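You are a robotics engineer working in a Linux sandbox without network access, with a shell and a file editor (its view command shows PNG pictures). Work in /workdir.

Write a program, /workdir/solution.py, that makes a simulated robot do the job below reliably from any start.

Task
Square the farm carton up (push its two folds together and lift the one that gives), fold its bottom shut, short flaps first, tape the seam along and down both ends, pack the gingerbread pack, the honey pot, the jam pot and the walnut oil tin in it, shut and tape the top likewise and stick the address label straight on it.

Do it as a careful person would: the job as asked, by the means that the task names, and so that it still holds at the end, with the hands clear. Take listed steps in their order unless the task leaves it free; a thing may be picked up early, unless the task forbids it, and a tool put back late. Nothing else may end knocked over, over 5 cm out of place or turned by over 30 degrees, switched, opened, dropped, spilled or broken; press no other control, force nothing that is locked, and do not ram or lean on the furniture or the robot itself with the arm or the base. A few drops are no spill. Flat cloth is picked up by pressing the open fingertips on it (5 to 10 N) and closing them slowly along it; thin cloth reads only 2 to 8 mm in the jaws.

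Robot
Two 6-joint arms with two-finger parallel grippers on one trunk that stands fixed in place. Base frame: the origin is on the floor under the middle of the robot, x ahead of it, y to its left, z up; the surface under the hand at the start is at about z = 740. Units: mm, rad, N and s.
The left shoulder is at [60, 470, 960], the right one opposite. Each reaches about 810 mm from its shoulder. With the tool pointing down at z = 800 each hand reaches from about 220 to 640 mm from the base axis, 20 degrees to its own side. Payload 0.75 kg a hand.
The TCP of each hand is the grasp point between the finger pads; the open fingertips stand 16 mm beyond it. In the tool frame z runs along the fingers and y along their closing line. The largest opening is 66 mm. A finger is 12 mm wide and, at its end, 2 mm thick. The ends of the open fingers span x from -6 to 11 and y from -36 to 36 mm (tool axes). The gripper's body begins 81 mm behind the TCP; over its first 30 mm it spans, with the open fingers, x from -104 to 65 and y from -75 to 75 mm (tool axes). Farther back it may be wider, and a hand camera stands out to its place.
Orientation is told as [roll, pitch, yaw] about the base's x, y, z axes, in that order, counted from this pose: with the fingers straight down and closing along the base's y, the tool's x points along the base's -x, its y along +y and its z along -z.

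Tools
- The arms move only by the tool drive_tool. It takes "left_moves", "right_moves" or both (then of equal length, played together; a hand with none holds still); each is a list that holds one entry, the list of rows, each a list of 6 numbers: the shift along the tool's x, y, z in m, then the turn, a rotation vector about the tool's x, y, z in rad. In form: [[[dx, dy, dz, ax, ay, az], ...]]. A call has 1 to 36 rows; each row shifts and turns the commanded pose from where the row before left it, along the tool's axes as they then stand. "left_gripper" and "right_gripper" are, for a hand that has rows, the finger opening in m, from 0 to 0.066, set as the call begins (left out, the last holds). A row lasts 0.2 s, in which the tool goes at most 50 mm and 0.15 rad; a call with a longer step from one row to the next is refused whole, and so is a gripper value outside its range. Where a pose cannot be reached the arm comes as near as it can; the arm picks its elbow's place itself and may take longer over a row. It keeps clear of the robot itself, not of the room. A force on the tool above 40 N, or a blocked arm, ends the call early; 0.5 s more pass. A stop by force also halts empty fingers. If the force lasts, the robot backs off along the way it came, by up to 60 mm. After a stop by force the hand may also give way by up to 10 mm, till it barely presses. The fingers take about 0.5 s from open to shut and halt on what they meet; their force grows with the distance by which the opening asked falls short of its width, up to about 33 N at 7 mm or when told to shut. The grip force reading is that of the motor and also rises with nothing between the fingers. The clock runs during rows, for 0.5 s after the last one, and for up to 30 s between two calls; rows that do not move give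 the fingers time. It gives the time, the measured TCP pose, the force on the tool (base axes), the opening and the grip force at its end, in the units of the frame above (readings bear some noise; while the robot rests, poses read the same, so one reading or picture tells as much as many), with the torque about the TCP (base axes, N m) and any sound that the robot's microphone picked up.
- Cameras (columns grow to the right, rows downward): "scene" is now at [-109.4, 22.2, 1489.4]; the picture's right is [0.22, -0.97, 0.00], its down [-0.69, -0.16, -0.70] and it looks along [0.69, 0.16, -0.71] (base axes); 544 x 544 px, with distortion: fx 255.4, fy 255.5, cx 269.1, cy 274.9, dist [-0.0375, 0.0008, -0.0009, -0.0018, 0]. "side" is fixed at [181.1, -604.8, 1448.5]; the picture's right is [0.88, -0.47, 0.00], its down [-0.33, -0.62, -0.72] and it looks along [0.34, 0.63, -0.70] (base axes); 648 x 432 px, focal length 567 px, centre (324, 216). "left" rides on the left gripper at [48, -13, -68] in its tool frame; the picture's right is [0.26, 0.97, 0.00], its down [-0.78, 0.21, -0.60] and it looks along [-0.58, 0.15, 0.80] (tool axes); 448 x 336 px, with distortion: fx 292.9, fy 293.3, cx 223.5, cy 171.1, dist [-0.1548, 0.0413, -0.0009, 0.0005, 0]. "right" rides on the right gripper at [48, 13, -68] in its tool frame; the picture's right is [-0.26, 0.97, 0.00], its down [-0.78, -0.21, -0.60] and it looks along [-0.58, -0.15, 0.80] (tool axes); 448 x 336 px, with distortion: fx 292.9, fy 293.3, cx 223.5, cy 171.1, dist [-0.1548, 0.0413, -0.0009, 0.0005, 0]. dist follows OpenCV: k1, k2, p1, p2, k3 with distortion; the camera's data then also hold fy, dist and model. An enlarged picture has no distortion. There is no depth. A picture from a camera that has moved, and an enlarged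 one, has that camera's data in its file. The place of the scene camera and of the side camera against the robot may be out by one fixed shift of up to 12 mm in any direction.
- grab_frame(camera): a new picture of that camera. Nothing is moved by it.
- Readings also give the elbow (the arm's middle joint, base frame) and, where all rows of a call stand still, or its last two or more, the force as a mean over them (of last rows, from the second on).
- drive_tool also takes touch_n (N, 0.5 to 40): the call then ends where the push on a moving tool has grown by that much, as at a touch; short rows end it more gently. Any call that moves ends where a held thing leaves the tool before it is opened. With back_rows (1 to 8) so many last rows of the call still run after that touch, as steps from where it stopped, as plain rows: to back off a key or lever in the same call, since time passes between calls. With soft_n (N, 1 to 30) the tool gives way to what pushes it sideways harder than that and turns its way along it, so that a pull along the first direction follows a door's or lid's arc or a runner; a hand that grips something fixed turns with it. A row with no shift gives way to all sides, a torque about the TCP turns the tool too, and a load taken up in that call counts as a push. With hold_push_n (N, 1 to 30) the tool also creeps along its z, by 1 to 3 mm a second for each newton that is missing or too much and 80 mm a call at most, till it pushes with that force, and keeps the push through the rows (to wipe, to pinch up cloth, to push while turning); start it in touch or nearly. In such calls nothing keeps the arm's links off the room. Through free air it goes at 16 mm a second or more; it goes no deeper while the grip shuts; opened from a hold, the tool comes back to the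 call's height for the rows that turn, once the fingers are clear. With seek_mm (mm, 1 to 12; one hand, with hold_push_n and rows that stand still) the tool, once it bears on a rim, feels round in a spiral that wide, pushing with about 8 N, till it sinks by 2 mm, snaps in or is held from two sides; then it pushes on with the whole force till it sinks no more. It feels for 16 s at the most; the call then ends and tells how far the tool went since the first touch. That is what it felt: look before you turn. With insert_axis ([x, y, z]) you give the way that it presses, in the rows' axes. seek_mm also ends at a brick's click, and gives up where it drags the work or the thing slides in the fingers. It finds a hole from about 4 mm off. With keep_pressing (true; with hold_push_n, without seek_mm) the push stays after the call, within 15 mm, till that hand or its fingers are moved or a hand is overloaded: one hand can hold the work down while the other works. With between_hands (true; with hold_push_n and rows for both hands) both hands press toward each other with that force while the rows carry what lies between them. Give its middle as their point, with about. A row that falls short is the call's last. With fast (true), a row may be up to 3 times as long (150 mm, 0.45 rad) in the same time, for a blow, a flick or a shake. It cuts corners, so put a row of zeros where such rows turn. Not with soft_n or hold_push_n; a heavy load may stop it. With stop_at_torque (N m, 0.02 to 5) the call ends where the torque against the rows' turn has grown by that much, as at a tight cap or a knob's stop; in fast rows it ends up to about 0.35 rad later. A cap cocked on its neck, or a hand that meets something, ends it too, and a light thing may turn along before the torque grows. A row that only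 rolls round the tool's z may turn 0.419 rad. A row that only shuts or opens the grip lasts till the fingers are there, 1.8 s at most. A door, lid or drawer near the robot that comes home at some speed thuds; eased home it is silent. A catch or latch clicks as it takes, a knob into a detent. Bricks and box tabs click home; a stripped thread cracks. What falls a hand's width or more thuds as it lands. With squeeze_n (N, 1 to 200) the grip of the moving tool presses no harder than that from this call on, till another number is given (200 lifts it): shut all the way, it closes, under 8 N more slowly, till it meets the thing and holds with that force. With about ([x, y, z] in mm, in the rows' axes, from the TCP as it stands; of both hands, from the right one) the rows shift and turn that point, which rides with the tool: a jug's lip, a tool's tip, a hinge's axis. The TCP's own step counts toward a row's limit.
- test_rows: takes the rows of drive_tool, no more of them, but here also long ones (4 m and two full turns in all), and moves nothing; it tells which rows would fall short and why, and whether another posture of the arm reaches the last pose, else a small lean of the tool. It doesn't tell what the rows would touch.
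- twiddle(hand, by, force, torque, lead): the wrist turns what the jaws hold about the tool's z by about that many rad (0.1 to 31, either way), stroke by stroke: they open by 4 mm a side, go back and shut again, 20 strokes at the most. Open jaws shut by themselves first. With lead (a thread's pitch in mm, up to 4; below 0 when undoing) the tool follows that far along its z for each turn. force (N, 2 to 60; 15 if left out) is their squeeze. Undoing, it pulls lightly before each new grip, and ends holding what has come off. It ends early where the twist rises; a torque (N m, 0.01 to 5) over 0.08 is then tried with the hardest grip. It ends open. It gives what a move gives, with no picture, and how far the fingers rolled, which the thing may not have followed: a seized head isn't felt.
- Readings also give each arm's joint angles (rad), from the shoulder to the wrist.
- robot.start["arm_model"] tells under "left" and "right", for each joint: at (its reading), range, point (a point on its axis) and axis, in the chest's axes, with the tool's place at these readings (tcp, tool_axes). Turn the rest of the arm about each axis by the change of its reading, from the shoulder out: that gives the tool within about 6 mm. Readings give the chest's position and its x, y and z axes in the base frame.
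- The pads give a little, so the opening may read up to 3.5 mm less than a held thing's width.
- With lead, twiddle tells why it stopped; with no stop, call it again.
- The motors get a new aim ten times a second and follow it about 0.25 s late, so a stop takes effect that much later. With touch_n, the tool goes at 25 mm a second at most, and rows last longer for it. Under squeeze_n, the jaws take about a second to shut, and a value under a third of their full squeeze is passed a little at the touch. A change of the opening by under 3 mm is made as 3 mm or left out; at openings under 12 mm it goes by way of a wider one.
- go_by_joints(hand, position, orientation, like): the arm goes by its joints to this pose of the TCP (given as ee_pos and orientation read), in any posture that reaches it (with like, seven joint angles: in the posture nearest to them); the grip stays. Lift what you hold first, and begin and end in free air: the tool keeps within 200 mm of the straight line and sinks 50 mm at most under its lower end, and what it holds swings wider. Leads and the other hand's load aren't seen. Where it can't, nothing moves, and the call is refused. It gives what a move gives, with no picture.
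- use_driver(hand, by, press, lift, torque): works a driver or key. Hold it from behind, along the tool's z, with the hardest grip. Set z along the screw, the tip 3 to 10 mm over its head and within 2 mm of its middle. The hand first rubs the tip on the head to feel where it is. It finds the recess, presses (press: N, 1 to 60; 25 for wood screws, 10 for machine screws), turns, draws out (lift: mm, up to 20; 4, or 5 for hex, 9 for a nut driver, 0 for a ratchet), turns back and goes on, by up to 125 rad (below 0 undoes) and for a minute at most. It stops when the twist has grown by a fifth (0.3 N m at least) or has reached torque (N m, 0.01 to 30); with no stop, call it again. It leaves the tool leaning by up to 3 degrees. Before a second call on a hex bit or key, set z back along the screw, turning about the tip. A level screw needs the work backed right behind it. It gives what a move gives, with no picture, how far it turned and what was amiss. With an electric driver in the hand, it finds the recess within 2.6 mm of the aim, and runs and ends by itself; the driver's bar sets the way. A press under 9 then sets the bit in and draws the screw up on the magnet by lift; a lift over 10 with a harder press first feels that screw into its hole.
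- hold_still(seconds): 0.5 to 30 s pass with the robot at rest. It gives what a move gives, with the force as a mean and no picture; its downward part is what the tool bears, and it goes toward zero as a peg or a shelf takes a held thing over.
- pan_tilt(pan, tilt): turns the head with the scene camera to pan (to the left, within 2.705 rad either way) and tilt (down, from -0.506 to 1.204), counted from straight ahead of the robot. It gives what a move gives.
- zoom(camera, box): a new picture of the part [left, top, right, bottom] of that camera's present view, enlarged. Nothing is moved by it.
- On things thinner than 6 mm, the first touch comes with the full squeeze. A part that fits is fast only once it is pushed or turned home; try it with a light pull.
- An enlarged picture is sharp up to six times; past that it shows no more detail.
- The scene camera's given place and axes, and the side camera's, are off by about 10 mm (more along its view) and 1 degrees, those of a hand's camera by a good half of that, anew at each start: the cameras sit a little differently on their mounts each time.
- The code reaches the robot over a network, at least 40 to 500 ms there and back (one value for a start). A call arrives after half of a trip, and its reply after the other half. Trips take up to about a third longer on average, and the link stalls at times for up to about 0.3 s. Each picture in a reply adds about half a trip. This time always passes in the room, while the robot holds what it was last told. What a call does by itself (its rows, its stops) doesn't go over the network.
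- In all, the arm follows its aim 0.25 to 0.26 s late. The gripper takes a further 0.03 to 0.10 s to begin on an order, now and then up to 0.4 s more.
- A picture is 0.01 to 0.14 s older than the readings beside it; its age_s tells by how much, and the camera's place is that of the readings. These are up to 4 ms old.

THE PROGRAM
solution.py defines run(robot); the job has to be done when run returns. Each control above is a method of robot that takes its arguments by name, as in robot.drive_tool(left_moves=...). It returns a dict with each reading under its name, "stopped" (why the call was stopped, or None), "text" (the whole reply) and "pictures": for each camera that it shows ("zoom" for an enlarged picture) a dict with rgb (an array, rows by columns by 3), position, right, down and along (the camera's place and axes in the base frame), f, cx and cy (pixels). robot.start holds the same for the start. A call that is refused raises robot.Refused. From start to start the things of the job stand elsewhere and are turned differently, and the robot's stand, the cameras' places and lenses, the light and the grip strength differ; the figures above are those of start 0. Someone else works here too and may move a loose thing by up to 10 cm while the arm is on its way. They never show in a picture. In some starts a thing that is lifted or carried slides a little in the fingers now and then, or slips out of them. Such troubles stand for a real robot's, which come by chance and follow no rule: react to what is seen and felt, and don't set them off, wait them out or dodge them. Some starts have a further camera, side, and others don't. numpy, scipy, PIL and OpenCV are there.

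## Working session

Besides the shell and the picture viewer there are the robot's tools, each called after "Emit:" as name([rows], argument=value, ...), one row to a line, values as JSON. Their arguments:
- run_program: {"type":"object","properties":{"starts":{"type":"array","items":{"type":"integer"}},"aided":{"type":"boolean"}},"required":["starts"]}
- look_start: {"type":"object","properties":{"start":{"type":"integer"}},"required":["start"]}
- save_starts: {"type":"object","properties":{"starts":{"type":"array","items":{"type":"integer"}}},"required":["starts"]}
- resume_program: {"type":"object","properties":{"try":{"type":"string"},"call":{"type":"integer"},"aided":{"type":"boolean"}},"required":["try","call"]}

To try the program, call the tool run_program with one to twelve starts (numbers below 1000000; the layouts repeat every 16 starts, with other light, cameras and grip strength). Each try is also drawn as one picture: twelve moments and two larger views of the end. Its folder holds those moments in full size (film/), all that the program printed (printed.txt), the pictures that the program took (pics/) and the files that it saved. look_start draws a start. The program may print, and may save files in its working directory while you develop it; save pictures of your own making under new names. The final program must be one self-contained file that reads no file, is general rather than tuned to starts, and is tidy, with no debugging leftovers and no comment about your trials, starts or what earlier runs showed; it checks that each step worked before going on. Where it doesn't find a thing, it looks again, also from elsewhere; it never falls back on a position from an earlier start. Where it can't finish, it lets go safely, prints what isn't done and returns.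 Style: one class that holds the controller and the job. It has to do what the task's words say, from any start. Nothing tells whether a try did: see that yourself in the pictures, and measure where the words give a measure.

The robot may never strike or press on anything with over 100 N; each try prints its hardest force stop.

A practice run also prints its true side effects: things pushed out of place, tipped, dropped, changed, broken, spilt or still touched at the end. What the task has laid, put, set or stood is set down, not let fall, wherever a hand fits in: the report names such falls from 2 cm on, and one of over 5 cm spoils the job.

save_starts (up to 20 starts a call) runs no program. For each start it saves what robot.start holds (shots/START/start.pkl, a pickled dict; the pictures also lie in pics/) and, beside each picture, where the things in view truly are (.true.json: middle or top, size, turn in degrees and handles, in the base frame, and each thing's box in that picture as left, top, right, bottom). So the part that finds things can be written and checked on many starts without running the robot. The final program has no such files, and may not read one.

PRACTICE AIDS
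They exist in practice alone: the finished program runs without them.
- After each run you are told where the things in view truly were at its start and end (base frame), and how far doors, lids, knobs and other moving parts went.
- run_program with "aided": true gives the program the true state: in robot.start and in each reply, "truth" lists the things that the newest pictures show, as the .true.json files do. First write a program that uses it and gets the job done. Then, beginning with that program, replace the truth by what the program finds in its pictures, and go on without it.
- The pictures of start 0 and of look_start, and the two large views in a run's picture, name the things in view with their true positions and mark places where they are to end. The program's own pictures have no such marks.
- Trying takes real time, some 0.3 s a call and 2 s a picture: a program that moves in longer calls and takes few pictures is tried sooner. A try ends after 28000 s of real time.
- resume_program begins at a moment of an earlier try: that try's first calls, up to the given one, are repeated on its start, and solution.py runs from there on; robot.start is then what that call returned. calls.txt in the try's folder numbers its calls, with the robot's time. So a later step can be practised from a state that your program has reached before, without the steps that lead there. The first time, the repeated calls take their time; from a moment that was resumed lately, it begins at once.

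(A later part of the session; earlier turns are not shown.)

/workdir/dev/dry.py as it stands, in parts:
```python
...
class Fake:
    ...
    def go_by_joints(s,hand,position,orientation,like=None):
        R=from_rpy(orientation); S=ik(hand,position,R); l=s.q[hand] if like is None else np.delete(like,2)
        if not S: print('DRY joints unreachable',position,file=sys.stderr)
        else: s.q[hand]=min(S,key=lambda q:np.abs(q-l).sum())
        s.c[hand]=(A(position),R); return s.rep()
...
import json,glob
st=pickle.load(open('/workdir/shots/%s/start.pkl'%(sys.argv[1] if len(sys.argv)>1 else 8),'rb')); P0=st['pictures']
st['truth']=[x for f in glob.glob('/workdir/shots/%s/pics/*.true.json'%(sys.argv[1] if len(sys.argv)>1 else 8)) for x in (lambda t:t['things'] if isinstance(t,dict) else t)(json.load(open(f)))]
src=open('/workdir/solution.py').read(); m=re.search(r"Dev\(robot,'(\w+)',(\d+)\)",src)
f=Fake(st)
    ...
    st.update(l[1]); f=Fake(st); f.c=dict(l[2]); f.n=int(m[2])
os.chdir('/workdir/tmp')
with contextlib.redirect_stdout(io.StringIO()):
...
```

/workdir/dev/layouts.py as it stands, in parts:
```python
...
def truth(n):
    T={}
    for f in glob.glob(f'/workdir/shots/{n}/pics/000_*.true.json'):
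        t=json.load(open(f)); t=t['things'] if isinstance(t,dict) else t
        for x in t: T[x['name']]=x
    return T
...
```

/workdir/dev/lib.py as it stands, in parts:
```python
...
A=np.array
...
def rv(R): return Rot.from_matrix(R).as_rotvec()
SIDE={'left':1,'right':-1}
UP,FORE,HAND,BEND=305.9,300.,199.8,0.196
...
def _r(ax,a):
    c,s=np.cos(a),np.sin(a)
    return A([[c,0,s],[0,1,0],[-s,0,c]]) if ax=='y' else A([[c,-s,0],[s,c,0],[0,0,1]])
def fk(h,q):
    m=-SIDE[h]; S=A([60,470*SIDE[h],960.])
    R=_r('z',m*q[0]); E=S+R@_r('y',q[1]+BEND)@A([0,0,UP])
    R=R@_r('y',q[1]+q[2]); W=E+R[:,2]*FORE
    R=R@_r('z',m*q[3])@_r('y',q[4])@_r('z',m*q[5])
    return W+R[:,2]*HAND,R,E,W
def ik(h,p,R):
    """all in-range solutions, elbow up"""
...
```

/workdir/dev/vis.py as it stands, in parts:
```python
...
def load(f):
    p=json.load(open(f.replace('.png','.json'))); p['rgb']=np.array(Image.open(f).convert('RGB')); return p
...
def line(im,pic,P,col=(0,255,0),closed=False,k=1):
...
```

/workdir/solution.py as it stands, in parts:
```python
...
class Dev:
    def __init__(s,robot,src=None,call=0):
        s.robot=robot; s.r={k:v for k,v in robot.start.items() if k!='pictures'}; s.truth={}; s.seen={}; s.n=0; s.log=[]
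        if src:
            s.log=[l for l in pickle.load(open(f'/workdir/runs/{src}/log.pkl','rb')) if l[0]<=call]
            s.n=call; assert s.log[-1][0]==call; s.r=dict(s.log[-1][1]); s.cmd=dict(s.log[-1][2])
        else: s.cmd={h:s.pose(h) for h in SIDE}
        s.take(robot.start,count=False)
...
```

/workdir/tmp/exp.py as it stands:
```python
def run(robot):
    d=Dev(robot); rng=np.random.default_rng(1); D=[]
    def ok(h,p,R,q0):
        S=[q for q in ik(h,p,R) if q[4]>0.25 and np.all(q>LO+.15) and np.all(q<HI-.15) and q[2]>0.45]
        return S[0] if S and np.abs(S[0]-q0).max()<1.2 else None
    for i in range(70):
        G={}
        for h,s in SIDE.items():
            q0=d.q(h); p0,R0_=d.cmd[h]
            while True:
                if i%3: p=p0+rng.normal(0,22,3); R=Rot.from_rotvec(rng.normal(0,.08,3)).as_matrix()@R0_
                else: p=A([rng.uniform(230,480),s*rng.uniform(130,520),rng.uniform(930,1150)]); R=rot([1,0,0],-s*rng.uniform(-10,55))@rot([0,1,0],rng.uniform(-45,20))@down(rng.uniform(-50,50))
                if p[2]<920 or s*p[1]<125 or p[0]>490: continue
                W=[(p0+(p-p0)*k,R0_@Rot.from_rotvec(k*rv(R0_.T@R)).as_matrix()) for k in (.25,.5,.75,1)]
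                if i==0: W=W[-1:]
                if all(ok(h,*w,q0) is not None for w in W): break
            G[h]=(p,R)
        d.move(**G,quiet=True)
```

```bash
cd /workdir; cat > dev/fit.py <<'E'
import sys; sys.path.insert(0,'/workdir/dev')
from lib import *
import matplotlib; matplotlib.use('Agg'); import matplotlib.pyplot as plt
E
python3 -c "import matplotlib; print(matplotlib.__version__)"; cat > dev/fit.py <<'E'
import sys; sys.path.insert(0,'/workdir/dev')
from lib import *
from lib import _r
def axes(h,q):
    m=-SIDE[h]; S=A([60,470*SIDE[h],960.]); ax=[];pt=[]
    R=np.eye(3); ax.append(m*R[:,2]); pt.append(S); R=_r('z',m*q[0]); ax.append(R[:,1]); pt.append(S)
    E=S+R@_r('y',q[1]+BEND)@A([0,0,UP]); ax.append(R[:,1]); pt.append(E); R=R@_r('y',q[1]+q[2]); W=E+R[:,2]*FORE
    ax.append(m*R[:,2]); pt.append(W); R=R@_r('z',m*q[3]); ax.append(R[:,1]); pt.append(W); R=R@_r('y',q[4]); ax.append(m*R[:,2]); pt.append(W)
    R=R@_r('z',m*q[5]); return A(ax),A(pt),S,E,W,R
def grav(h,q):
    ax,pt,S,E,W,R=axes(h,q); g=np.zeros(6)
    for n,m,c in ((2,.79,S+(E-S)*.7),(3,.32,E+(W-E)*.35),(4,.41,E+(W-E)*.83),(6,.85,W+R@A([-10,0,95]))):
        g[:n]+=np.einsum('ij,ij->i',ax[:n],np.cross(c-pt[:n],[0,0,-9.81*m]))/1000
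    return g
def data(run,h):
    L=pickle.load(open(f'/workdir/runs/{run}/log.pkl','rb')); out=[]; pq=None
    for n,r,cmd in L:
        q=np.delete(r[h+'_joint angles'],2); qc=min(ik(h,*cmd[h]),key=lambda x:np.abs(x-q).sum())
        if pq is not None:
            p=cmd[h][0]+(pc[0]-cmd[h][0])*.15; R=cmd[h][1]@Rot.from_rotvec(.15*rv(cmd[h][1].T@pc[1])).as_matrix()
            ql=min(ik(h,p,R),key=lambda x:np.abs(x-q).sum())
            ax,pt,S,E,W,RR=axes(h,q); P=fk(h,q)[0]; J=np.cross(ax,P-pt)/1000
            tau=J@A(r[h+'_wrist_force'])+ax@A(r[h+'_moment'])
            out.append((q-qc,qc-pq,(qc-ql)/.15,grav(h,q),tau))
        pq=qc; pc=cmd[h]
    return [A(x) for x in zip(*out)]
if __name__=='__main__':
  for j in range(6):
    for run in ('036_start12','036_start1003','036_start2005'):
      for h in SIDE:
        e,dq,dl,g,tau=[x[:,j] for x in data(run,h)]
        m=(np.abs(dq)>.07)&(dq*dl>0)&(np.abs(dl)>.06); s=np.sign(dq)
        X=np.c_[-s,-s*np.abs(g),g,np.ones_like(g)] if j else np.c_[-s,np.ones_like(g)]
        c=np.linalg.lstsq(X[m],e[m]*1000,rcond=None)[0]
        k=np.polyfit(e,tau,1)
        print(j+1,run[9:].ljust(5),h[0],m.sum(),c.round(1),'res',np.std(X[m]@c-e[m]*1000).round(1),'raw',(e[m].std()*1000).round(1),'k',k.round(2),'kres',np.std(np.polyval(k,e)-tau).round(2),'g',np.abs(g).mean().round(2))
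E
python3 dev/fit.py
```

```text
1 12    l 41 [-0.1 -9. ] res 8.8 raw 8.8 k [3.09 0.09] kres 0.68 g 0.0
1 12    r 41 [ 3.5 -4.4] res 7.5 raw 8.3 k [12.65  0.06] kres 0.58 g 0.0
1 1003  l 36 [ 2.6 -1.7] res 6.8 raw 7.3 k [4.25 0.11] kres 0.81 g 0.0
1 1003  r 41 [  4.2 -13.4] res 11.1 raw 11.8 k [12.5   0.23] kres 0.6 g 0.0
1 2005  l 43 [ 1.4 -8.3] res 6.7 raw 6.9 k [2.98 0.06] kres 0.7 g 0.0
1 2005  r 43 [  4.3 -11.5] res 11.9 raw 12.6 k [12.54  0.19] kres 0.54 g 0.0
2 12    l 35 [ 5.3  2.4  1.2 -7.9] res 5.1 raw 14.9 k [7.06 0.11] kres 0.79 g 3.88
2 12    r 42 [11.2  1.1  2.2 -4.7] res 3.4 raw 14.7 k [1.29 0.27] kres 0.59 g 4.33
2 1003  l 39 [  8.1   1.7   2.6 -13.4] res 5.8 raw 15.9 k [13.86  0.25] kres 0.7 g 4.88
2 1003  r 36 [ 8.6  1.3  1.  -4.6] res 5.1 raw 12.9 k [3.86 0.12] kres 0.69 g 3.74
2 2005  l 37 [11.4  1.3  1.1 -5.5] res 5.5 raw 16.7 k [4.49 0.13] kres 0.93 g 4.01
2 2005  r 40 [13.8  0.6  2.1 -5. ] res 5.6 raw 15.3 k [-3.9   0.29] kres 0.72 g 4.07
3 12    l 40 [16.6 -1.4  0.8  5.9] res 3.5 raw 11.6 k [212.31  -1.56] kres 0.97 g 3.9
3 12    r 42 [ 6.2  0.7 -0.2  1.1] res 3.7 raw 9.4 k [230.34  -0.02] kres 1.1 g 3.89
3 1003  l 46 [-5.6  3.9  3.9 -9. ] res 6.0 raw 10.7 k [184.51  -0.82] kres 1.18 g 3.7
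3 1003  r 38 [13.7 -0.8 -5.3 27.1] res 4.9 raw 11.9 k [199.09  -1.1 ] kres 1.35 g 3.93
3 2005  l 38 [ 9.6  0.4 -0.4  8.4] res 4.2 raw 11.9 k [225.97  -1.11] kres 1.22 g 3.89
3 2005  r 44 [22.3 -3.4  2.5 -5.8] res 3.9 raw 10.0 k [221.76  -0.64] kres 1.14 g 3.92
4 12    l 40 [  0.9  16.  -20.8   3.4] res 11.0 raw 12.2 k [-0.11  0.  ] kres 0.37 g 0.27
4 12    r 46 [ 8.1 -5.7 -2.   8.5] res 5.7 raw 8.6 k [ 4.33 -0.09] kres 0.31 g 0.25
4 1003  l 38 [  8.6  -5.  -14.5  -2.5] res 7.8 raw 10.0 k [-1.78 -0.06] kres 0.4 g 0.35
4 1003  r 42 [ 6.   3.6 -0.5 15. ] res 11.7 raw 13.7 k [ 3.54 -0.11] kres 0.39 g 0.26
4 2005  l 41 [ 2.  10.4 -2.9  9.9] res 10.9 raw 11.9 k [ 2.18 -0.01] kres 0.38 g 0.26
4 2005  r 48 [ 4.7  0.6  4.2 17.6] res 11.8 raw 13.0 k [ 1.53 -0.03] kres 0.32 g 0.24
5 12    l 41 [ 4.7  8.2 -6.7  3.3] res 5.7 raw 9.1 k [-46.75   0.06] kres 1.26 g 0.26
5 12    r 44 [ 8.3 -0.5 -1.4  7.8] res 8.2 raw 11.5 k [-46.87   0.39] kres 1.24 g 0.25
5 1003  l 42 [  6.5   3.8 -10.6   1.2] res 5.6 raw 9.2 k [-62.03   0.14] kres 1.23 g 0.19
5 1003  r 47 [10.2 -6.7 -3.4  9.5] res 13.1 raw 15.7 k [-24.52   0.32] kres 1.23 g 0.23
5 2005  l 42 [ 6.1  2.4 -7.8  5.5] res 6.0 raw 9.1 k [-50.73   0.15] kres 1.45 g 0.25
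5 2005  r 46 [ 7.3 10.1 -8.9  7.5] res 11.0 raw 14.7 k [-37.78   0.3 ] kres 1.26 g 0.25
6 12    l 48 [  3.2 -19.7 -44.2  -6.1] res 11.6 raw 11.9 k [0.6  0.01] kres 0.04 g 0.03
6 12    r 48 [   3.2  161.8 -141.    -3.8] res 6.3 raw 10.7 k [0.07 0.  ] kres 0.03 g 0.03
6 1003  l 44 [   3.6   -2.4 -259.9    7. ] res 7.0 raw 9.5 k [ 0.15 -0.  ] kres 0.04 g 0.04
6 1003  r 45 [   0.6  168.6 -164.1  -10.5] res 14.5 raw 16.6 k [0.23 0.01] kres 0.03 g 0.03
6 2005  l 46 [ -0.5 110.5   6.7  -8.6] res 10.2 raw 10.8 k [0.62 0.01] kres 0.04 g 0.03
6 2005  r 47 [   5.8  106.  -226.2  -10.1] res 11.8 raw 15.5 k [0.23 0.  ] kres 0.03 g 0.03Traceback (most recent call last):
  File "<string>", line 1, in <module>
    import matplotlib; print(matplotlib.__version__)
    ^^^^^^^^^^^^^^^^^
ModuleNotFoundError: No module named 'matplotlib'
```

```bash
cd /workdir; cat > dev/fit2.py <<'E'
import sys; sys.path.insert(0,'/workdir/dev')
from fit import *
from scipy.optimize import least_squares
def load(run,h):
    L=pickle.load(open(f'/workdir/runs/{run}/log.pkl','rb'))
    j=json.load(open(f'/workdir/runs/{run}/pics/000_{h}.json'))
    return L
def build(L,h,x):
    D=Rot.from_rotvec(x[3:6]/1000).as_matrix(); c=A([350,250*SIDE[h],1000]); out=[]; pq=None
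    for n,r,cmd in L:
        q=np.delete(r[h+'_joint angles'],2); cm=(c+D@(cmd[h][0]-c)+x[:3],D@cmd[h][1])
        qc=min(ik(h,*cm),key=lambda x:np.abs(x-q).sum())
        if pq is not None:
            p=cm[0]+(pc[0]-cm[0])*.15; R=cm[1]@Rot.from_rotvec(.15*rv(cm[1].T@pc[1])).as_matrix()
            ql=min(ik(h,p,R),key=lambda x:np.abs(x-q).sum())
            out.append((q-qc,qc-pq,(qc-ql)/.15,grav(h,q)))
        pq=qc; pc=cm
    return [A(x) for x in zip(*out)]
for run in ('036_start12','036_start1003','036_start2005'):
  for h in SIDE:
    L=load(run,h); e0,dq0,dl0,g0=build(L,h,np.zeros(6)); M=(np.abs(dq0)>.06)&(dq0*dl0>0)&(np.abs(dl0)>.05)
    def res(x,show=False):
        e,dq,dl,g=build(L,h,x); R=[]
        for j in range(6):
            m=M[:,j]; s=np.sign(dq0[:,j])
            X=np.c_[-s,-s*np.abs(g[:,j]),g[:,j]] if j==1 else np.c_[-s,g[:,j]] if j==2 else -s[:,None]
            c=np.linalg.lstsq(X[m],e[m,j]*1000,rcond=None)[0]; R.append(X[m]@c-e[m,j]*1000)
            if show: print('  ',j+1,c.round(1),'res',R[-1].std().round(1),end=';')
        return np.concatenate(R)
    x=least_squares(res,np.zeros(6),diff_step=None,x_scale=1.,method='lm').x
    print(run,h,x.round(1)); res(x,True); print()
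E
python3 dev/fit2.py
```

```text
036_start12 left [ -0.3   1.    6.3 -11.  -14.4   2.3]
   1 [5.3] res 4.2;   2 [9.7 1.7 3. ] res 3.0;   3 [11.  2.] res 3.4;   4 [6.1] res 6.4;   5 [7.6] res 3.3;   6 [4.9] res 6.3;
036_start12 right [-0.4  0.9  6.1 14.7 -7.8  0.3]
   1 [5.3] res 3.4;   2 [11.4  1.2  3.4] res 2.6;   3 [9.3 1.2] res 3.7;   4 [7.1] res 5.3;   5 [7.3] res 3.9;   6 [6.2] res 5.2;
036_start1003 left [ -0.2   0.1   6.8  -7.9 -19.5   0.5]
   1 [5.3] res 3.6;   2 [11.8  1.2  3.3] res 4.8;   3 [9.2 1.6] res 5.7;   4 [8.3] res 4.9;   5 [6.] res 4.3;   6 [4.6] res 4.5;
036_start1003 right [ -0.4  -0.5   6.5  15.2 -13.4   1.5]
   1 [6.] res 6.1;   2 [10.3  1.5  3.5] res 3.9;   3 [10.3  1.4] res 5.5;   4 [7.1] res 5.6;   5 [7.4] res 6.0;   6 [5.6] res 7.9;
036_start2005 left [ -0.2   0.2   6.4 -13.4 -11.2   0. ]
   1 [5.1] res 4.1;   2 [14.2  0.8  2.9] res 3.8;   3 [11.5  2.1] res 4.1;   4 [6.2] res 4.8;   5 [6.6] res 3.6;   6 [4.3] res 5.5;
036_start2005 right [-0.3  0.7  6.5 20.6 -5.6  0.5]
   1 [5.2] res 7.0;   2 [11.7  1.3  3.4] res 3.8;   3 [9.8 1.8] res 4.3;   4 [5.6] res 6.5;   5 [8.2] res 5.5;   6 [6.1] res 6.6;
```

```bash
cd /workdir
mkdir -p sol; cat > sol/a_head.py <<'E'
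"""Squares up the farm carton, shuts and tapes it, packs it and sticks the label on.

Poses are 4 x 4 matrices in the base frame; lengths are in mm, angles in degrees, joints in rad.
"""
import cv2
import numpy as np
from scipy.optimize import least_squares
from scipy.spatial.transform import Rotation

SIDE = {"left": 1, "right": -1}
TABLE = 740.0

# The arm.
UPPER_ARM, FOREARM, HAND, ELBOW_BEND = 305.9, 300.0, 199.8, 0.196
JOINT_LOW = np.array([-3.054, -1.815, 0.035, -3.054, -1.833, -3.054])
JOINT_HIGH = np.array([3.054, 1.222, 3.107, 3.054, 2.199, 3.054])
JOINT_FRICTION = np.array([5.0, 10.5, 9.0, 6.0, 6.5, 5.0]) / 1000       # rad
FRICTION_BY_TORQUE = np.array([0, 1.2, 0, 0, 0, 0]) / 1000              # rad per N m
SAG_BY_OWN_WEIGHT = np.array([0, 3.2, 1.7, 0, 0, 0]) / 1000             # rad per N m
JOINT_STIFFNESS = np.array([43.0, 265.0, 227.0, 10.2, 37.0, 10.4])      # N m per rad

# The carton: half length and half width between the creases, wall height, flap length.
LONG, WIDE, WALL, FLAP = 110.0, 80.0, 111.0, 80.0


class Failed(Exception):
    """A step of the job could not be done."""


def shift(x=0.0, y=0.0, z=0.0):
    pose = np.eye(4)
    pose[:3, 3] = x, y, z
    return pose


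def turn(axis, degrees):
    i, j = {"x": (1, 2), "y": (2, 0), "z": (0, 1)}[axis]
    pose = np.eye(4)
    pose[i, i] = pose[j, j] = np.cos(np.radians(degrees))
    pose[j, i] = np.sin(np.radians(degrees))
    pose[i, j] = -pose[j, i]
    return pose


def place(x, y, z=TABLE, yaw=0.0):
    return shift(x, y, z) @ turn("z", yaw)


def yaw_of(pose):
    return np.degrees(np.arctan2(pose[1, 0], pose[0, 0]))


def wrap(degrees, period=360.0):
    return (degrees + period / 2) % period - period / 2


def sin(degrees):
    return np.sin(np.radians(degrees))


def cos(degrees):
    return np.cos(np.radians(degrees))


def apply(pose, points):
    return np.asarray(points, float) @ pose[:3, :3].T + pose[:3, 3]


def rotation_vector(pose):
    return Rotation.from_matrix(pose[:3, :3]).as_rotvec()


def blend(a, b, share):
    """The pose that lies by this share of the way from a to b."""
    pose = shift(*(a[:3, 3] + share * (b[:3, 3] - a[:3, 3])))
    pose[:3, :3] = a[:3, :3] @ Rotation.from_rotvec(share * rotation_vector(inv(a) @ b)).as_matrix()
    return pose


inv = np.linalg.inv
DOWN = np.diag([-1.0, 1.0, -1.0, 1.0])      # fingers down, closing along y, TCP at the origin
TIP = DOWN @ shift(z=-16)                   # the same with the fingertips at the origin


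def arm_frames(hand, joints):
    """The frames after each of the six joints, and the tool pose."""
    a = np.degrees(joints) * [-SIDE[hand], 1, 1, -SIDE[hand], 1, -SIDE[hand]]
    links = (shift(60, 470 * SIDE[hand], 960), shift(),
             shift(UPPER_ARM * np.sin(ELBOW_BEND), 0, UPPER_ARM * np.cos(ELBOW_BEND)),
             shift(z=FOREARM), shift(), shift())
    frames = [np.eye(4)]
    for link, axis, angle in zip(links, "zyyzyz", a):
        frames.append(frames[-1] @ link @ turn(axis, angle))
    return np.array(frames[1:]), frames[-1] @ shift(z=HAND)


def solve_arm(hand, pose, near, margin=0.04):
    """The joint angles for a tool pose that lie nearest to `near`, or None."""
    mirror = -SIDE[hand]
    wrist = pose[:3, 3] - HAND * pose[:3, 2] - (60, 470 * SIDE[hand], 960)
    cosine = (wrist @ wrist - UPPER_ARM ** 2 - FOREARM ** 2) / (2 * UPPER_ARM * FOREARM)
    if abs(cosine) > 0.985:
        return None
    bend = np.arccos(cosine)
    lean = (np.arctan2(np.hypot(*wrist[:2]), wrist[2])
            - np.arctan2(FOREARM * np.sin(bend), UPPER_ARM + FOREARM * np.cos(bend)))
    swing = np.arctan2(wrist[1], wrist[0])
    rest = (turn("z", np.degrees(swing)) @ turn("y", np.degrees(lean + bend))).T @ pose
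    found = [np.array([mirror * swing, lean - ELBOW_BEND, bend + ELBOW_BEND,
                       mirror * np.arctan2(s * rest[1, 2], s * rest[0, 2]),
                       s * np.arccos(np.clip(rest[2, 2], -1, 1)),
                       mirror * np.arctan2(s * rest[2, 1], -s * rest[2, 0])]) for s in (1, -1)]
    found = [q for q in found if np.all(q > JOINT_LOW + margin) and np.all(q < JOINT_HIGH - margin)]
    return min(found, key=lambda q: np.abs(q - near).sum(), default=None)


def weight_torques(hand, joints, load):
    """The joint torques from the arm's own weight and from a load (kg, place in the tool frame)."""
    frames, tool = arm_frames(hand, joints)
    points = frames[:, :3, 3]
    axes = np.array([frame[:3, i] * (-SIDE[hand] if i == 2 else 1)
                     for frame, i in zip(frames, (2, 1, 1, 2, 1, 2))])

    def torques(mass, centre, carriers):
        torque = np.sum(axes * np.cross(centre - points, (0, 0, -9.81e-3 * mass)), axis=1)
        return torque * (np.arange(6) < carriers)

    own = (torques(0.79, 0.3 * points[1] + 0.7 * points[2], 2)
           + torques(0.73, 0.38 * points[2] + 0.62 * points[3], 3)
           + torques(0.85, apply(tool, (-10, 0, -105)), 6))
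    return own, torques(load[0], apply(tool, load[1]), 6)
E
cat > sol/m_control.py <<'E'


class CartonPacker:
    """The controller of both arms and the job."""

    def __init__(self, robot):
        self.robot = robot
        self.reading = dict(robot.start)
        self.heard = []
        self.aim = {hand: self.pose(hand) for hand in SIDE}
        self.sent = dict(self.aim)
        self.joints = {hand: self.measured_joints(hand) for hand in SIDE}
        self.heading = {hand: np.zeros(6) for hand in SIDE}
        self.load = {hand: NO_LOAD for hand in SIDE}

    # ---------------------------------------------------------------- moving

    def call(self, control, **arguments):
        reply = getattr(self.robot, control)(**arguments)
        self.reading.update(reply)
        self.heard += [line for line in reply["text"].splitlines() if line.startswith("heard")]
        return reply

    def pose(self, hand):
        pose = shift(*self.reading[hand + "_ee_pos"])
        pose[:3, :3] = Rotation.from_euler("xyz", self.reading[hand + "_orientation"]).as_matrix()
        return pose @ DOWN

    def measured_joints(self, hand):
        return np.delete(self.reading[hand + "_joint angles"], 2)

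    def width(self, hand):
        return self.reading[hand + "_width"]

    def command_for(self, hand, joints, heading):
        """The pose to command so that the soft joints, moving in `heading`, come to `joints`."""
        own, carried = weight_torques(hand, joints, self.load[hand])
        friction = JOINT_FRICTION + FRICTION_BY_TORQUE * np.abs(own + carried)
        sag = SAG_BY_OWN_WEIGHT * own + carried / JOINT_STIFFNESS
        return arm_frames(hand, np.clip(joints + heading * friction - sag, JOINT_LOW, JOINT_HIGH))[1]

    def swing(self, hand, pose, near=None):
        """Goes by the joints through free air, which also makes the commanded pose known."""
        joints = solve_arm(hand, pose, self.joints[hand] if near is None else np.array(near))
        if joints is None:
            raise Failed(f"the {hand} hand can't reach a pose")
        heading = np.clip((joints - self.joints[hand]) / 0.05, -1, 1)
        sent = self.command_for(hand, joints, heading)
        reply = self.call("go_by_joints", hand=hand, position=sent[:3, 3].tolist(),
                          orientation=Rotation.from_matrix((sent @ DOWN)[:3, :3]).as_euler("xyz").tolist(),
                          like=np.insert(joints, 2, 0).tolist())
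        self.aim[hand], self.sent[hand], self.joints[hand], self.heading[hand] = pose, sent, joints, heading
        if reply["stopped"]:
            self.take_measured()
            raise Failed(f"the {hand} hand met something on its way")

    def take_measured(self):
        for hand in SIDE:
            self.aim[hand] = self.sent[hand] = self.pose(hand)
            self.joints[hand] = self.measured_joints(hand)
            self.heading[hand] = np.zeros(6)

    def sample(self, paths, step):
        """Cuts the hands' paths, which are played together, into the poses of single rows."""
        count = max(len(path) for path in paths.values())
        poses = {hand: [self.aim[hand]] for hand in paths}
        for i in range(count):
            legs = {hand: (poses[hand][-1], path[min(i, len(path) - 1)]) for hand, path in paths.items()}
            rows = max(max(np.linalg.norm(b[:3, 3] - a[:3, 3]) / step,
                           np.linalg.norm(rotation_vector(inv(a) @ b)) / min(0.1, step / 120))
                       for a, b in legs.values())
            rows = max(1, int(np.ceil(rows - 0.01)))
            for hand, (a, b) in legs.items():
                poses[hand] += [blend(a, b, (k + 1) / rows) for k in range(rows)]
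        return {hand: samples[1:] for hand, samples in poses.items()}

    def plan_rows(self, hand, poses):
        """For each pose the state that the hand is in once it is there."""
        joints, heading, states = self.joints[hand], self.heading[hand], []
        for pose in poses:
            after = solve_arm(hand, pose, joints)
            if after is None or np.abs(after - joints).max() > 1.2:
                raise Failed(f"the {hand} hand can't reach {pose[:3, 3].round()}")
            heading = np.clip(heading + (after - joints) / 0.004, -1, 1)
            joints = after
            states.append((pose, self.command_for(hand, joints, heading), joints, heading))
        return states

    def move(self, left=None, right=None, step=30.0, grip=None, wait=0, **options):
        """Moves through a pose or a list of poses, `step` mm a row. False if a force stopped it."""
        paths = {hand: path if isinstance(path, list) else [path]
                 for hand, path in (("left", left), ("right", right)) if path is not None}
        states = {hand: self.plan_rows(hand, poses + poses[-1:] * wait)
                  for hand, poses in self.sample(paths, step).items()}
        rows = {hand: [] for hand in paths}
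        for now in zip(*states.values()):
            legs = [(self.sent[hand], state[1]) for hand, state in zip(paths, now)]
            parts = 1 + int(max(max(np.linalg.norm(b[:3, 3] - a[:3, 3]) / 49,
                                    np.linalg.norm(rotation_vector(inv(a) @ b)) / 0.147) for a, b in legs))
            for hand, state, (a, b) in zip(paths, now, legs):
                for k in range(parts):
                    change = inv(blend(a, b, k / parts)) @ blend(a, b, (k + 1) / parts)
                    rows[hand].append([*(change[:3, 3] / 1000).tolist(), *rotation_vector(change).tolist()])
                self.aim[hand], self.sent[hand], self.joints[hand], self.heading[hand] = state
        options.update({hand + "_gripper": opening / 1000 for hand, opening in (grip or {}).items()})
        for first in range(0, len(next(iter(rows.values()))), 36):
            reply = self.call("drive_tool", **options,
                              **{hand + "_moves": [rows[hand][first:first + 36]] for hand in paths})
            if reply["stopped"] or any("out of reach" in key for key in reply):
                self.take_measured()
                return False
        return True

    def both(self, poses_of, **options):
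        """Moves both hands; `poses_of` gives a hand's path from its side, +1 or -1."""
        return self.move(poses_of(1), poses_of(-1), **options)

    def grip(self, wait=3, **openings):
        return self.move(**{hand: self.aim[hand] for hand in openings}, grip=openings, wait=wait)
E
cat >> sol/a_head.py <<'E'


NO_LOAD = (0.0, (0, 0, 0))
E
cat > dev/harness.py <<'E'


# ===== dev harness =====
import pickle, sys, traceback
np.set_printoptions(precision=2,suppress=True,linewidth=200)
def I(v): return '('+','.join(str(int(round(x))) for x in np.ravel(v))+')'
class Dev(CartonPacker):
    def __init__(s,robot,src=None,mark=None):
        if src:
            s.marks=pickle.load(open(f'/workdir/runs/{src}/marks.pkl','rb')); n,state=s.marks[mark]
            s.marks={k:v for k,v in s.marks.items() if v[0]<=n}
            s.__dict__.update(pickle.loads(state)); s.robot=robot; s.log=[]
        else:
            s.n=0; s.seen={}; s.truth={}; s.marks={}; s.log=[]; s.verbose=True
            super().__init__(robot); s.note(robot.start)
    def note(s,r):
        t=r.get('truth')
        if t:
            t=t['things'] if isinstance(t,dict) and 'things' in t else t
            if isinstance(t,dict): t=[x for v in t.values() for x in (v['things'] if isinstance(v,dict) else v)]
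            s.seen={x['name']:x for x in t}; s.truth.update(s.seen)
    def call(s,control,**k):
        n=len(s.heard); r=super().call(control,**k); s.n+=1; s.note(r)
        if r.get('stopped'): print(f'  #{s.n} STOPPED',r['stopped'][:110])
        for key in r:
            if 'out of reach' in key: print(f'  #{s.n}',key[:24],r[key][:90])
        if len(s.heard)>n: print(f'  #{s.n}',s.heard[n:])
        return r
    def move(s,left=None,right=None,**k):
        show=k.pop('show',False); ok=super().move(left,right,**k)
        for h,x in (('left',left),('right',right)):
            if x is None: continue
            s.log.append((s.n,h,s.joints[h],s.heading[h],s.measured_joints(h),s.sent[h],s.load[h]))
            if show or s.verbose>1: s.show(h)
        return ok
    def show(s,h):
        p,a=s.pose(h),s.aim[h]
        print(f"#{s.n} {h[0]} p{I(p[:3,3])} e{I(p[:3,3]-a[:3,3])} r{I(np.degrees(rotation_vector(p@inv(a))))} F{I(s.reading[h+'_wrist_force'])} w{s.width(h)}")
    def mark(s,name):
        st={k:v for k,v in s.__dict__.items() if k not in('robot','marks','log')}; st['reading']={k:v for k,v in s.reading.items() if k!='pictures'}
        s.marks[name]=(s.n,pickle.dumps(st)); pickle.dump(s.marks,open('marks.pkl','wb')); pickle.dump(s.log,open('log.pkl','wb'))
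        print(f"== {name} call {s.n} t{s.reading['time']:.0f}")
    def pic(s,cam='scene'): return s.call('grab_frame',camera=cam)['pictures'][cam]
    def look(s,tag=''):
        s.pic(); t=s.seen.get('farm carton')
        print('   ',tag,' '.join(f"{''.join(w[0] for w in k.split()[2:4])}={t['now']:.0f}" for k,t in sorted(s.seen.items()) if 'now' in t),t and (I(t['centre']),t['yaw'],t['tilt']))
    def zoomat(s,P,mag=4,cam='scene'):
        pic=s.pic(cam); H,W=pic['rgb'].shape[:2]; d=np.array(P)-pic['position']; z=d@pic['along']
        w,h=W/mag/2,H/mag/2; u=np.clip(pic['cx']+pic['f']*(d@pic['right'])/z,w,W-w); v=np.clip(pic['cy']+pic['f']*(d@pic['down'])/z,h,H-h)
        return s.call('zoom',camera=cam,box=[int(u-w),int(v-h),int(u+w),int(v+h)])['pictures']['zoom']
    def true_flat(s):
        s.pic(); t=s.seen['farm carton']; w=s.seen.get('farm carton left wall') or s.seen['farm carton right wall']
        return place(*t['centre'][:2],TABLE,t['yaw']+90),w['now']
    def true_box(s,near=0):
        """standing carton: frame on the table, x along the seam"""
        s.pic(); c=[np.array(s.seen[k]['centre']) for k in ('farm carton','farm carton back wall') if k in s.seen]
        if len(c)<2: c=[np.array(s.seen[k]['centre']) for k in ('farm carton left wall','farm carton right wall')]
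        c=(c[0]+c[1])/2; return place(c[0],c[1],TABLE,near+wrap(s.truth['farm carton']['yaw']-near,180))
    def true_thing(s,name):
        t=s.truth[name]; return place(*t['centre'][:2],TABLE,t['yaw'])
E
cat > dev/dry2.py <<'E'
import sys,re,pickle,os,io,contextlib,runpy,glob,json,traceback
import numpy as np
src=open('/workdir/solution.py').read(); G=runpy.run_path('/workdir/solution.py')
st=pickle.load(open('/workdir/shots/%s/start.pkl'%(sys.argv[1] if len(sys.argv)>1 else 12),'rb'))
st['truth']=[x for f in glob.glob('/workdir/shots/%s/pics/*.true.json'%(sys.argv[1] if len(sys.argv)>1 else 12)) for x in json.load(open(f))['things']]
class Fake:
    start=st
    class Refused(Exception): pass
    def __getattr__(s,name):
        def f(**k):
            r={'stopped':None,'text':''}
            if 'camera' in k: r['pictures']={k['camera']:st['pictures'][k['camera']],'zoom':st['pictures'][k['camera']]}
            return r
        return f
os.chdir('/workdir/tmp'); out=io.StringIO()
try:
    with contextlib.redirect_stdout(out): G['run'](Fake())
    print('dry ok')
except Exception as e:
    tb=traceback.extract_tb(e.__traceback__); print('DRY FAIL',repr(e),[f'{t.name}:{t.line[:70]}' for t in tb[1:4]])
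m=re.search(r"Dev\(robot,'(\w+)','(\w+)'\)",src)
if m: print('resume',m[1],pickle.load(open(f'/workdir/runs/{m[1]}/marks.pkl','rb'))[m[2]][0])
E
cat > dev/b <<'E'
#!/bin/bash
# build solution.py = sol parts + harness + experiment from stdin, then dry-run
cat > /workdir/tmp/exp.py; cat /workdir/sol/[a-y]_*.py /workdir/dev/harness.py /workdir/tmp/exp.py > /workdir/solution.py; python3 /workdir/dev/dry2.py $1
E
chmod +x dev/b
cat > sol/p_square.py <<'E'

    # ---------------------------------------------------------------- squaring up

    def fold_pose(self, flat, side, y, z, lean):
        """Shut fingers with their tips at (y, z) across the lying carton, leaning outward."""
        return flat @ shift(-10, y, z) @ turn("x", -side * lean) @ TIP

    def pry_open(self, flat, height):
        """Pushes the two folds together and lifts the right one a little."""
        def left(y, z):
            return self.fold_pose(flat, 1, y, z, 35)

        def right(y, z):
            return self.fold_pose(flat, -1, y, z, 30)

        self.move(left(122, 130), right(-288, 130), grip={"left": 0, "right": 0})
        self.move(left(122, 22), right(-288, 22), step=25)
        self.move(left(122, -10), right(-288, -10), step=8, wait=1)
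        z = self.pose("right")[2, 3] - right(-288, 0)[2, 3] + height
        self.move(right=[right(-288, z + 8), right(-282, z)], step=5)
        self.move(right=right(-262, z), step=5)
        self.move(right=right(-238, z), step=3, wait=2)
        self.move(right=[right(-236, z + 15), right(-232, z + 35)], step=4, wait=2)

    def overfold(self, flat):
        """Raises the right fold till the carton is square, then folds it past square and back."""
        def right(angle, inward):
            radius = 2 * WIDE - inward
            return self.fold_pose(flat, -1, -LONG - radius * cos(angle), 3 + radius * sin(angle), 25)

        def left(angle):
            return self.fold_pose(flat, 1, 221 * cos(angle) - LONG, 6 + 221 * sin(angle), min(60, 35 + 0.8 * angle))

        self.move(right=[right(*at) for at in ((22, 15), (32, 10), (45, 6), (55, 4), (65, 2), (75, 0), (84, 0))], step=8)
        self.move(left=[left(angle) for angle in range(4, 48, 6)], step=7, wait=1)
        self.move(left=[left(angle) for angle in range(40, 9, -6)], step=7)
        self.move(left=shift(y=2, z=-38) @ self.aim["left"], right=shift(y=22) @ self.aim["right"], step=5)
        self.move(right=[shift(y=-4, z=8) @ self.aim["right"], shift(y=-30, z=60) @ self.aim["right"]], step=5)
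        self.move(left=[shift(y=30, z=15) @ self.aim["left"], shift(y=70, z=200) @ self.aim["left"]], step=20)

    def stand_up(self, flat, angle, spot):
        """Takes the lying carton by its short bottom flaps and stands it bottom up at `spot`."""
        def pinch(middle, side, skew=90.0, back=0.0, elevation=40.0):
            return (middle @ shift(y=side * LONG) @ turn("x", 90 - skew) @ turn("y", elevation - 90)
                    @ DOWN @ shift(z=-back))

        middle = flat @ shift(-113, -90 * cos(angle), 3 + 90 * sin(angle))
        self.both(lambda s: shift(z=140) @ pinch(middle, s, angle, 70), grip={"left": 66, "right": 66})
        self.both(lambda s: pinch(middle, s, angle, 70), step=25)
        self.both(lambda s: pinch(middle, s, angle), step=14)
        self.grip(left=0, right=0)
        high = spot @ shift(10, 0, 295)
        way = [blend(middle, high, share) @ turn("y", pitch)
               for share, pitch in ((0.1, 5), (0.25, 12), (0.5, 30), (0.75, 50), (0.9, 65), (1, 80), (1, 90))]
        self.both(lambda s: [pinch(pose, s) for pose in way], step=14)
        self.both(lambda s: pinch(spot @ shift(10, 0, 246) @ turn("y", 90), s), step=10)
        self.grip(left=50, right=50)
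        self.both(lambda s: spot @ shift(15, s * LONG, 315) @ turn("y", 10) @ DOWN, step=15)

    # ---------------------------------------------------------------- the bottom

    def tuck_short_bottom_flaps(self, box):
        """Folds them far into the carton, so that they spring back level. The seam runs across."""
        rim = box @ turn("z", wrap(-yaw_of(box), 180) // 90 * 0 - 90) @ shift(z=FLAP + WALL - 3)

        def tip(side, y, z, lean):
            return rim @ shift(12, side * y, z) @ turn("y", -14) @ turn("x", -side * lean) @ TIP

        self.both(lambda s: tip(s, 145, 125, 40), grip={"left": 0, "right": 0})
        self.both(lambda s: tip(s, 140, 64, 40), step=20)
        arc = ((114, 64, 40), (92, 62, 38), (73, 52, 35), (60, 38, 32), (52, 22, 28), (49, 2, 24),
               (58, -16, 18), (72, -36, 12), (82, -39, 6), (90, -39, 1), (94, -37, 0))
        self.both(lambda s: [tip(s, *at) for at in arc], step=9, wait=1)
        self.both(lambda s: [tip(s, *at) for at in ((80, -38, 8), (60, -18, 18), (55, 40, 22), (90, 125, 22))], step=14)

    def turn_by_flap(self, box, spot):
        """Carries the standing carton by its near long flap, so that the seam runs away from the robot."""
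        def hold(pose, z):
            return pose @ shift(0, -side * (WIDE + 2), z) @ turn("z", 90 * (1 - side)) @ DOWN

        side = 1
        self.move(left=place(300, 260, 1100) @ DOWN, right=hold(box, 320), grip={"right": 50})
        self.move(right=hold(box, 243), step=15)
        self.grip(right=0)
        self.move(right=[hold(blend(box, spot, k / 10), 262) for k in range(11)] + [hold(spot, 241)], step=14)
        self.grip(right=50)
        self.move(right=hold(spot, 325), step=20)

    def flap_pose(self, top, side, x, angle, radius, gap=0.0, lean=45.0):
        """Shut fingers outside a long flap that is folded in by `angle`."""
        y = WIDE - radius * sin(angle) + gap * cos(angle)
        return top @ shift(x, side * y, radius * cos(angle) + gap * sin(angle)) @ turn("x", -side * lean) @ TIP

    def shut_long_flaps(self, top):
        self.both(lambda s: self.flap_pose(top, s, -60, 0, 125, 35), grip={"left": 0, "right": 0})
        self.both(lambda s: self.flap_pose(top, s, -60, 0, 62, 30), step=20)
        arc = ((0, 62, 4), (20, 62, 4), (40, 60, 4), (55, 55, 4), (70, 52, 2), (90, 45, -4))
        self.both(lambda s: [self.flap_pose(top, s, -60, *at) for at in arc], step=9)
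        self.move(left=[self.flap_pose(top, 1, -60, 90, radius, gap, 52) for radius, gap in ((45, 10), (94, 10), (94, -16))], step=9)
        self.move(right=shift(y=-80, z=90) @ self.aim["right"])
E
python3 - <<'E'
s=open('/workdir/sol/p_square.py').read()
s=s.replace('box @ turn("z", wrap(-yaw_of(box), 180) // 90 * 0 - 90) @ shift','box @ turn("z", 90) @ shift')
s=s.replace('''pose @ shift(0, -side * (WIDE + 2), z) @ turn("z", 90 * (1 - side)) @ DOWN

        side = 1
''','''pose @ shift(0, -WIDE - 2, z) @ DOWN

''')
open('/workdir/sol/p_square.py','w').write(s)
E
dev/b 12 <<'E'
def run(robot):
    d=Dev(robot)
    d.call('pan_tilt',pan=-0.1,tilt=0.9)
    for h,s in SIDE.items(): d.swing(h,place(330,s*330,1050)@DOWN); d.show(h)
    d.pic()
    for name,to in (('jam pot',(560,-380)),):
        p=d.true_thing(name)[:2,3]
        d.move(right=place(*p,900,90)@DOWN,grip={'right':66},show=True); d.move(right=place(*p,785,90)@DOWN,step=15,show=True); d.grip(right=0)
        d.move(right=[place(*p,800,90)@DOWN,place(*to,800,90)@DOWN,place(*to,784,90)@DOWN],step=15,show=True); d.grip(right=66); d.move(right=place(*to,900,90)@DOWN,show=True)
    d.mark('flat'); flat,a=d.true_flat(); d.verbose=2
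    d.pry_open(flat,7); d.look(); d.mark('pried'); d.verbose=1
    flat,a=d.true_flat(); d.overfold(flat); d.look(); d.mark('square')
    flat,a=d.true_flat(); d.stand_up(flat,max(a,70),place(315,-20)); d.look(); d.mark('standing')
E
```

```text
DRY FAIL Failed("the right hand can't reach [ 255. -190.  853.]") ['run:flat,a=d.true_flat(); d.stand_up(flat,max(a,70),place(315,-20)); d.loo', 'stand_up:self.both(lambda s: pinch(middle, s, angle), step=14)', 'both:return self.move(poses_of(1), poses_of(-1), **options)']
```

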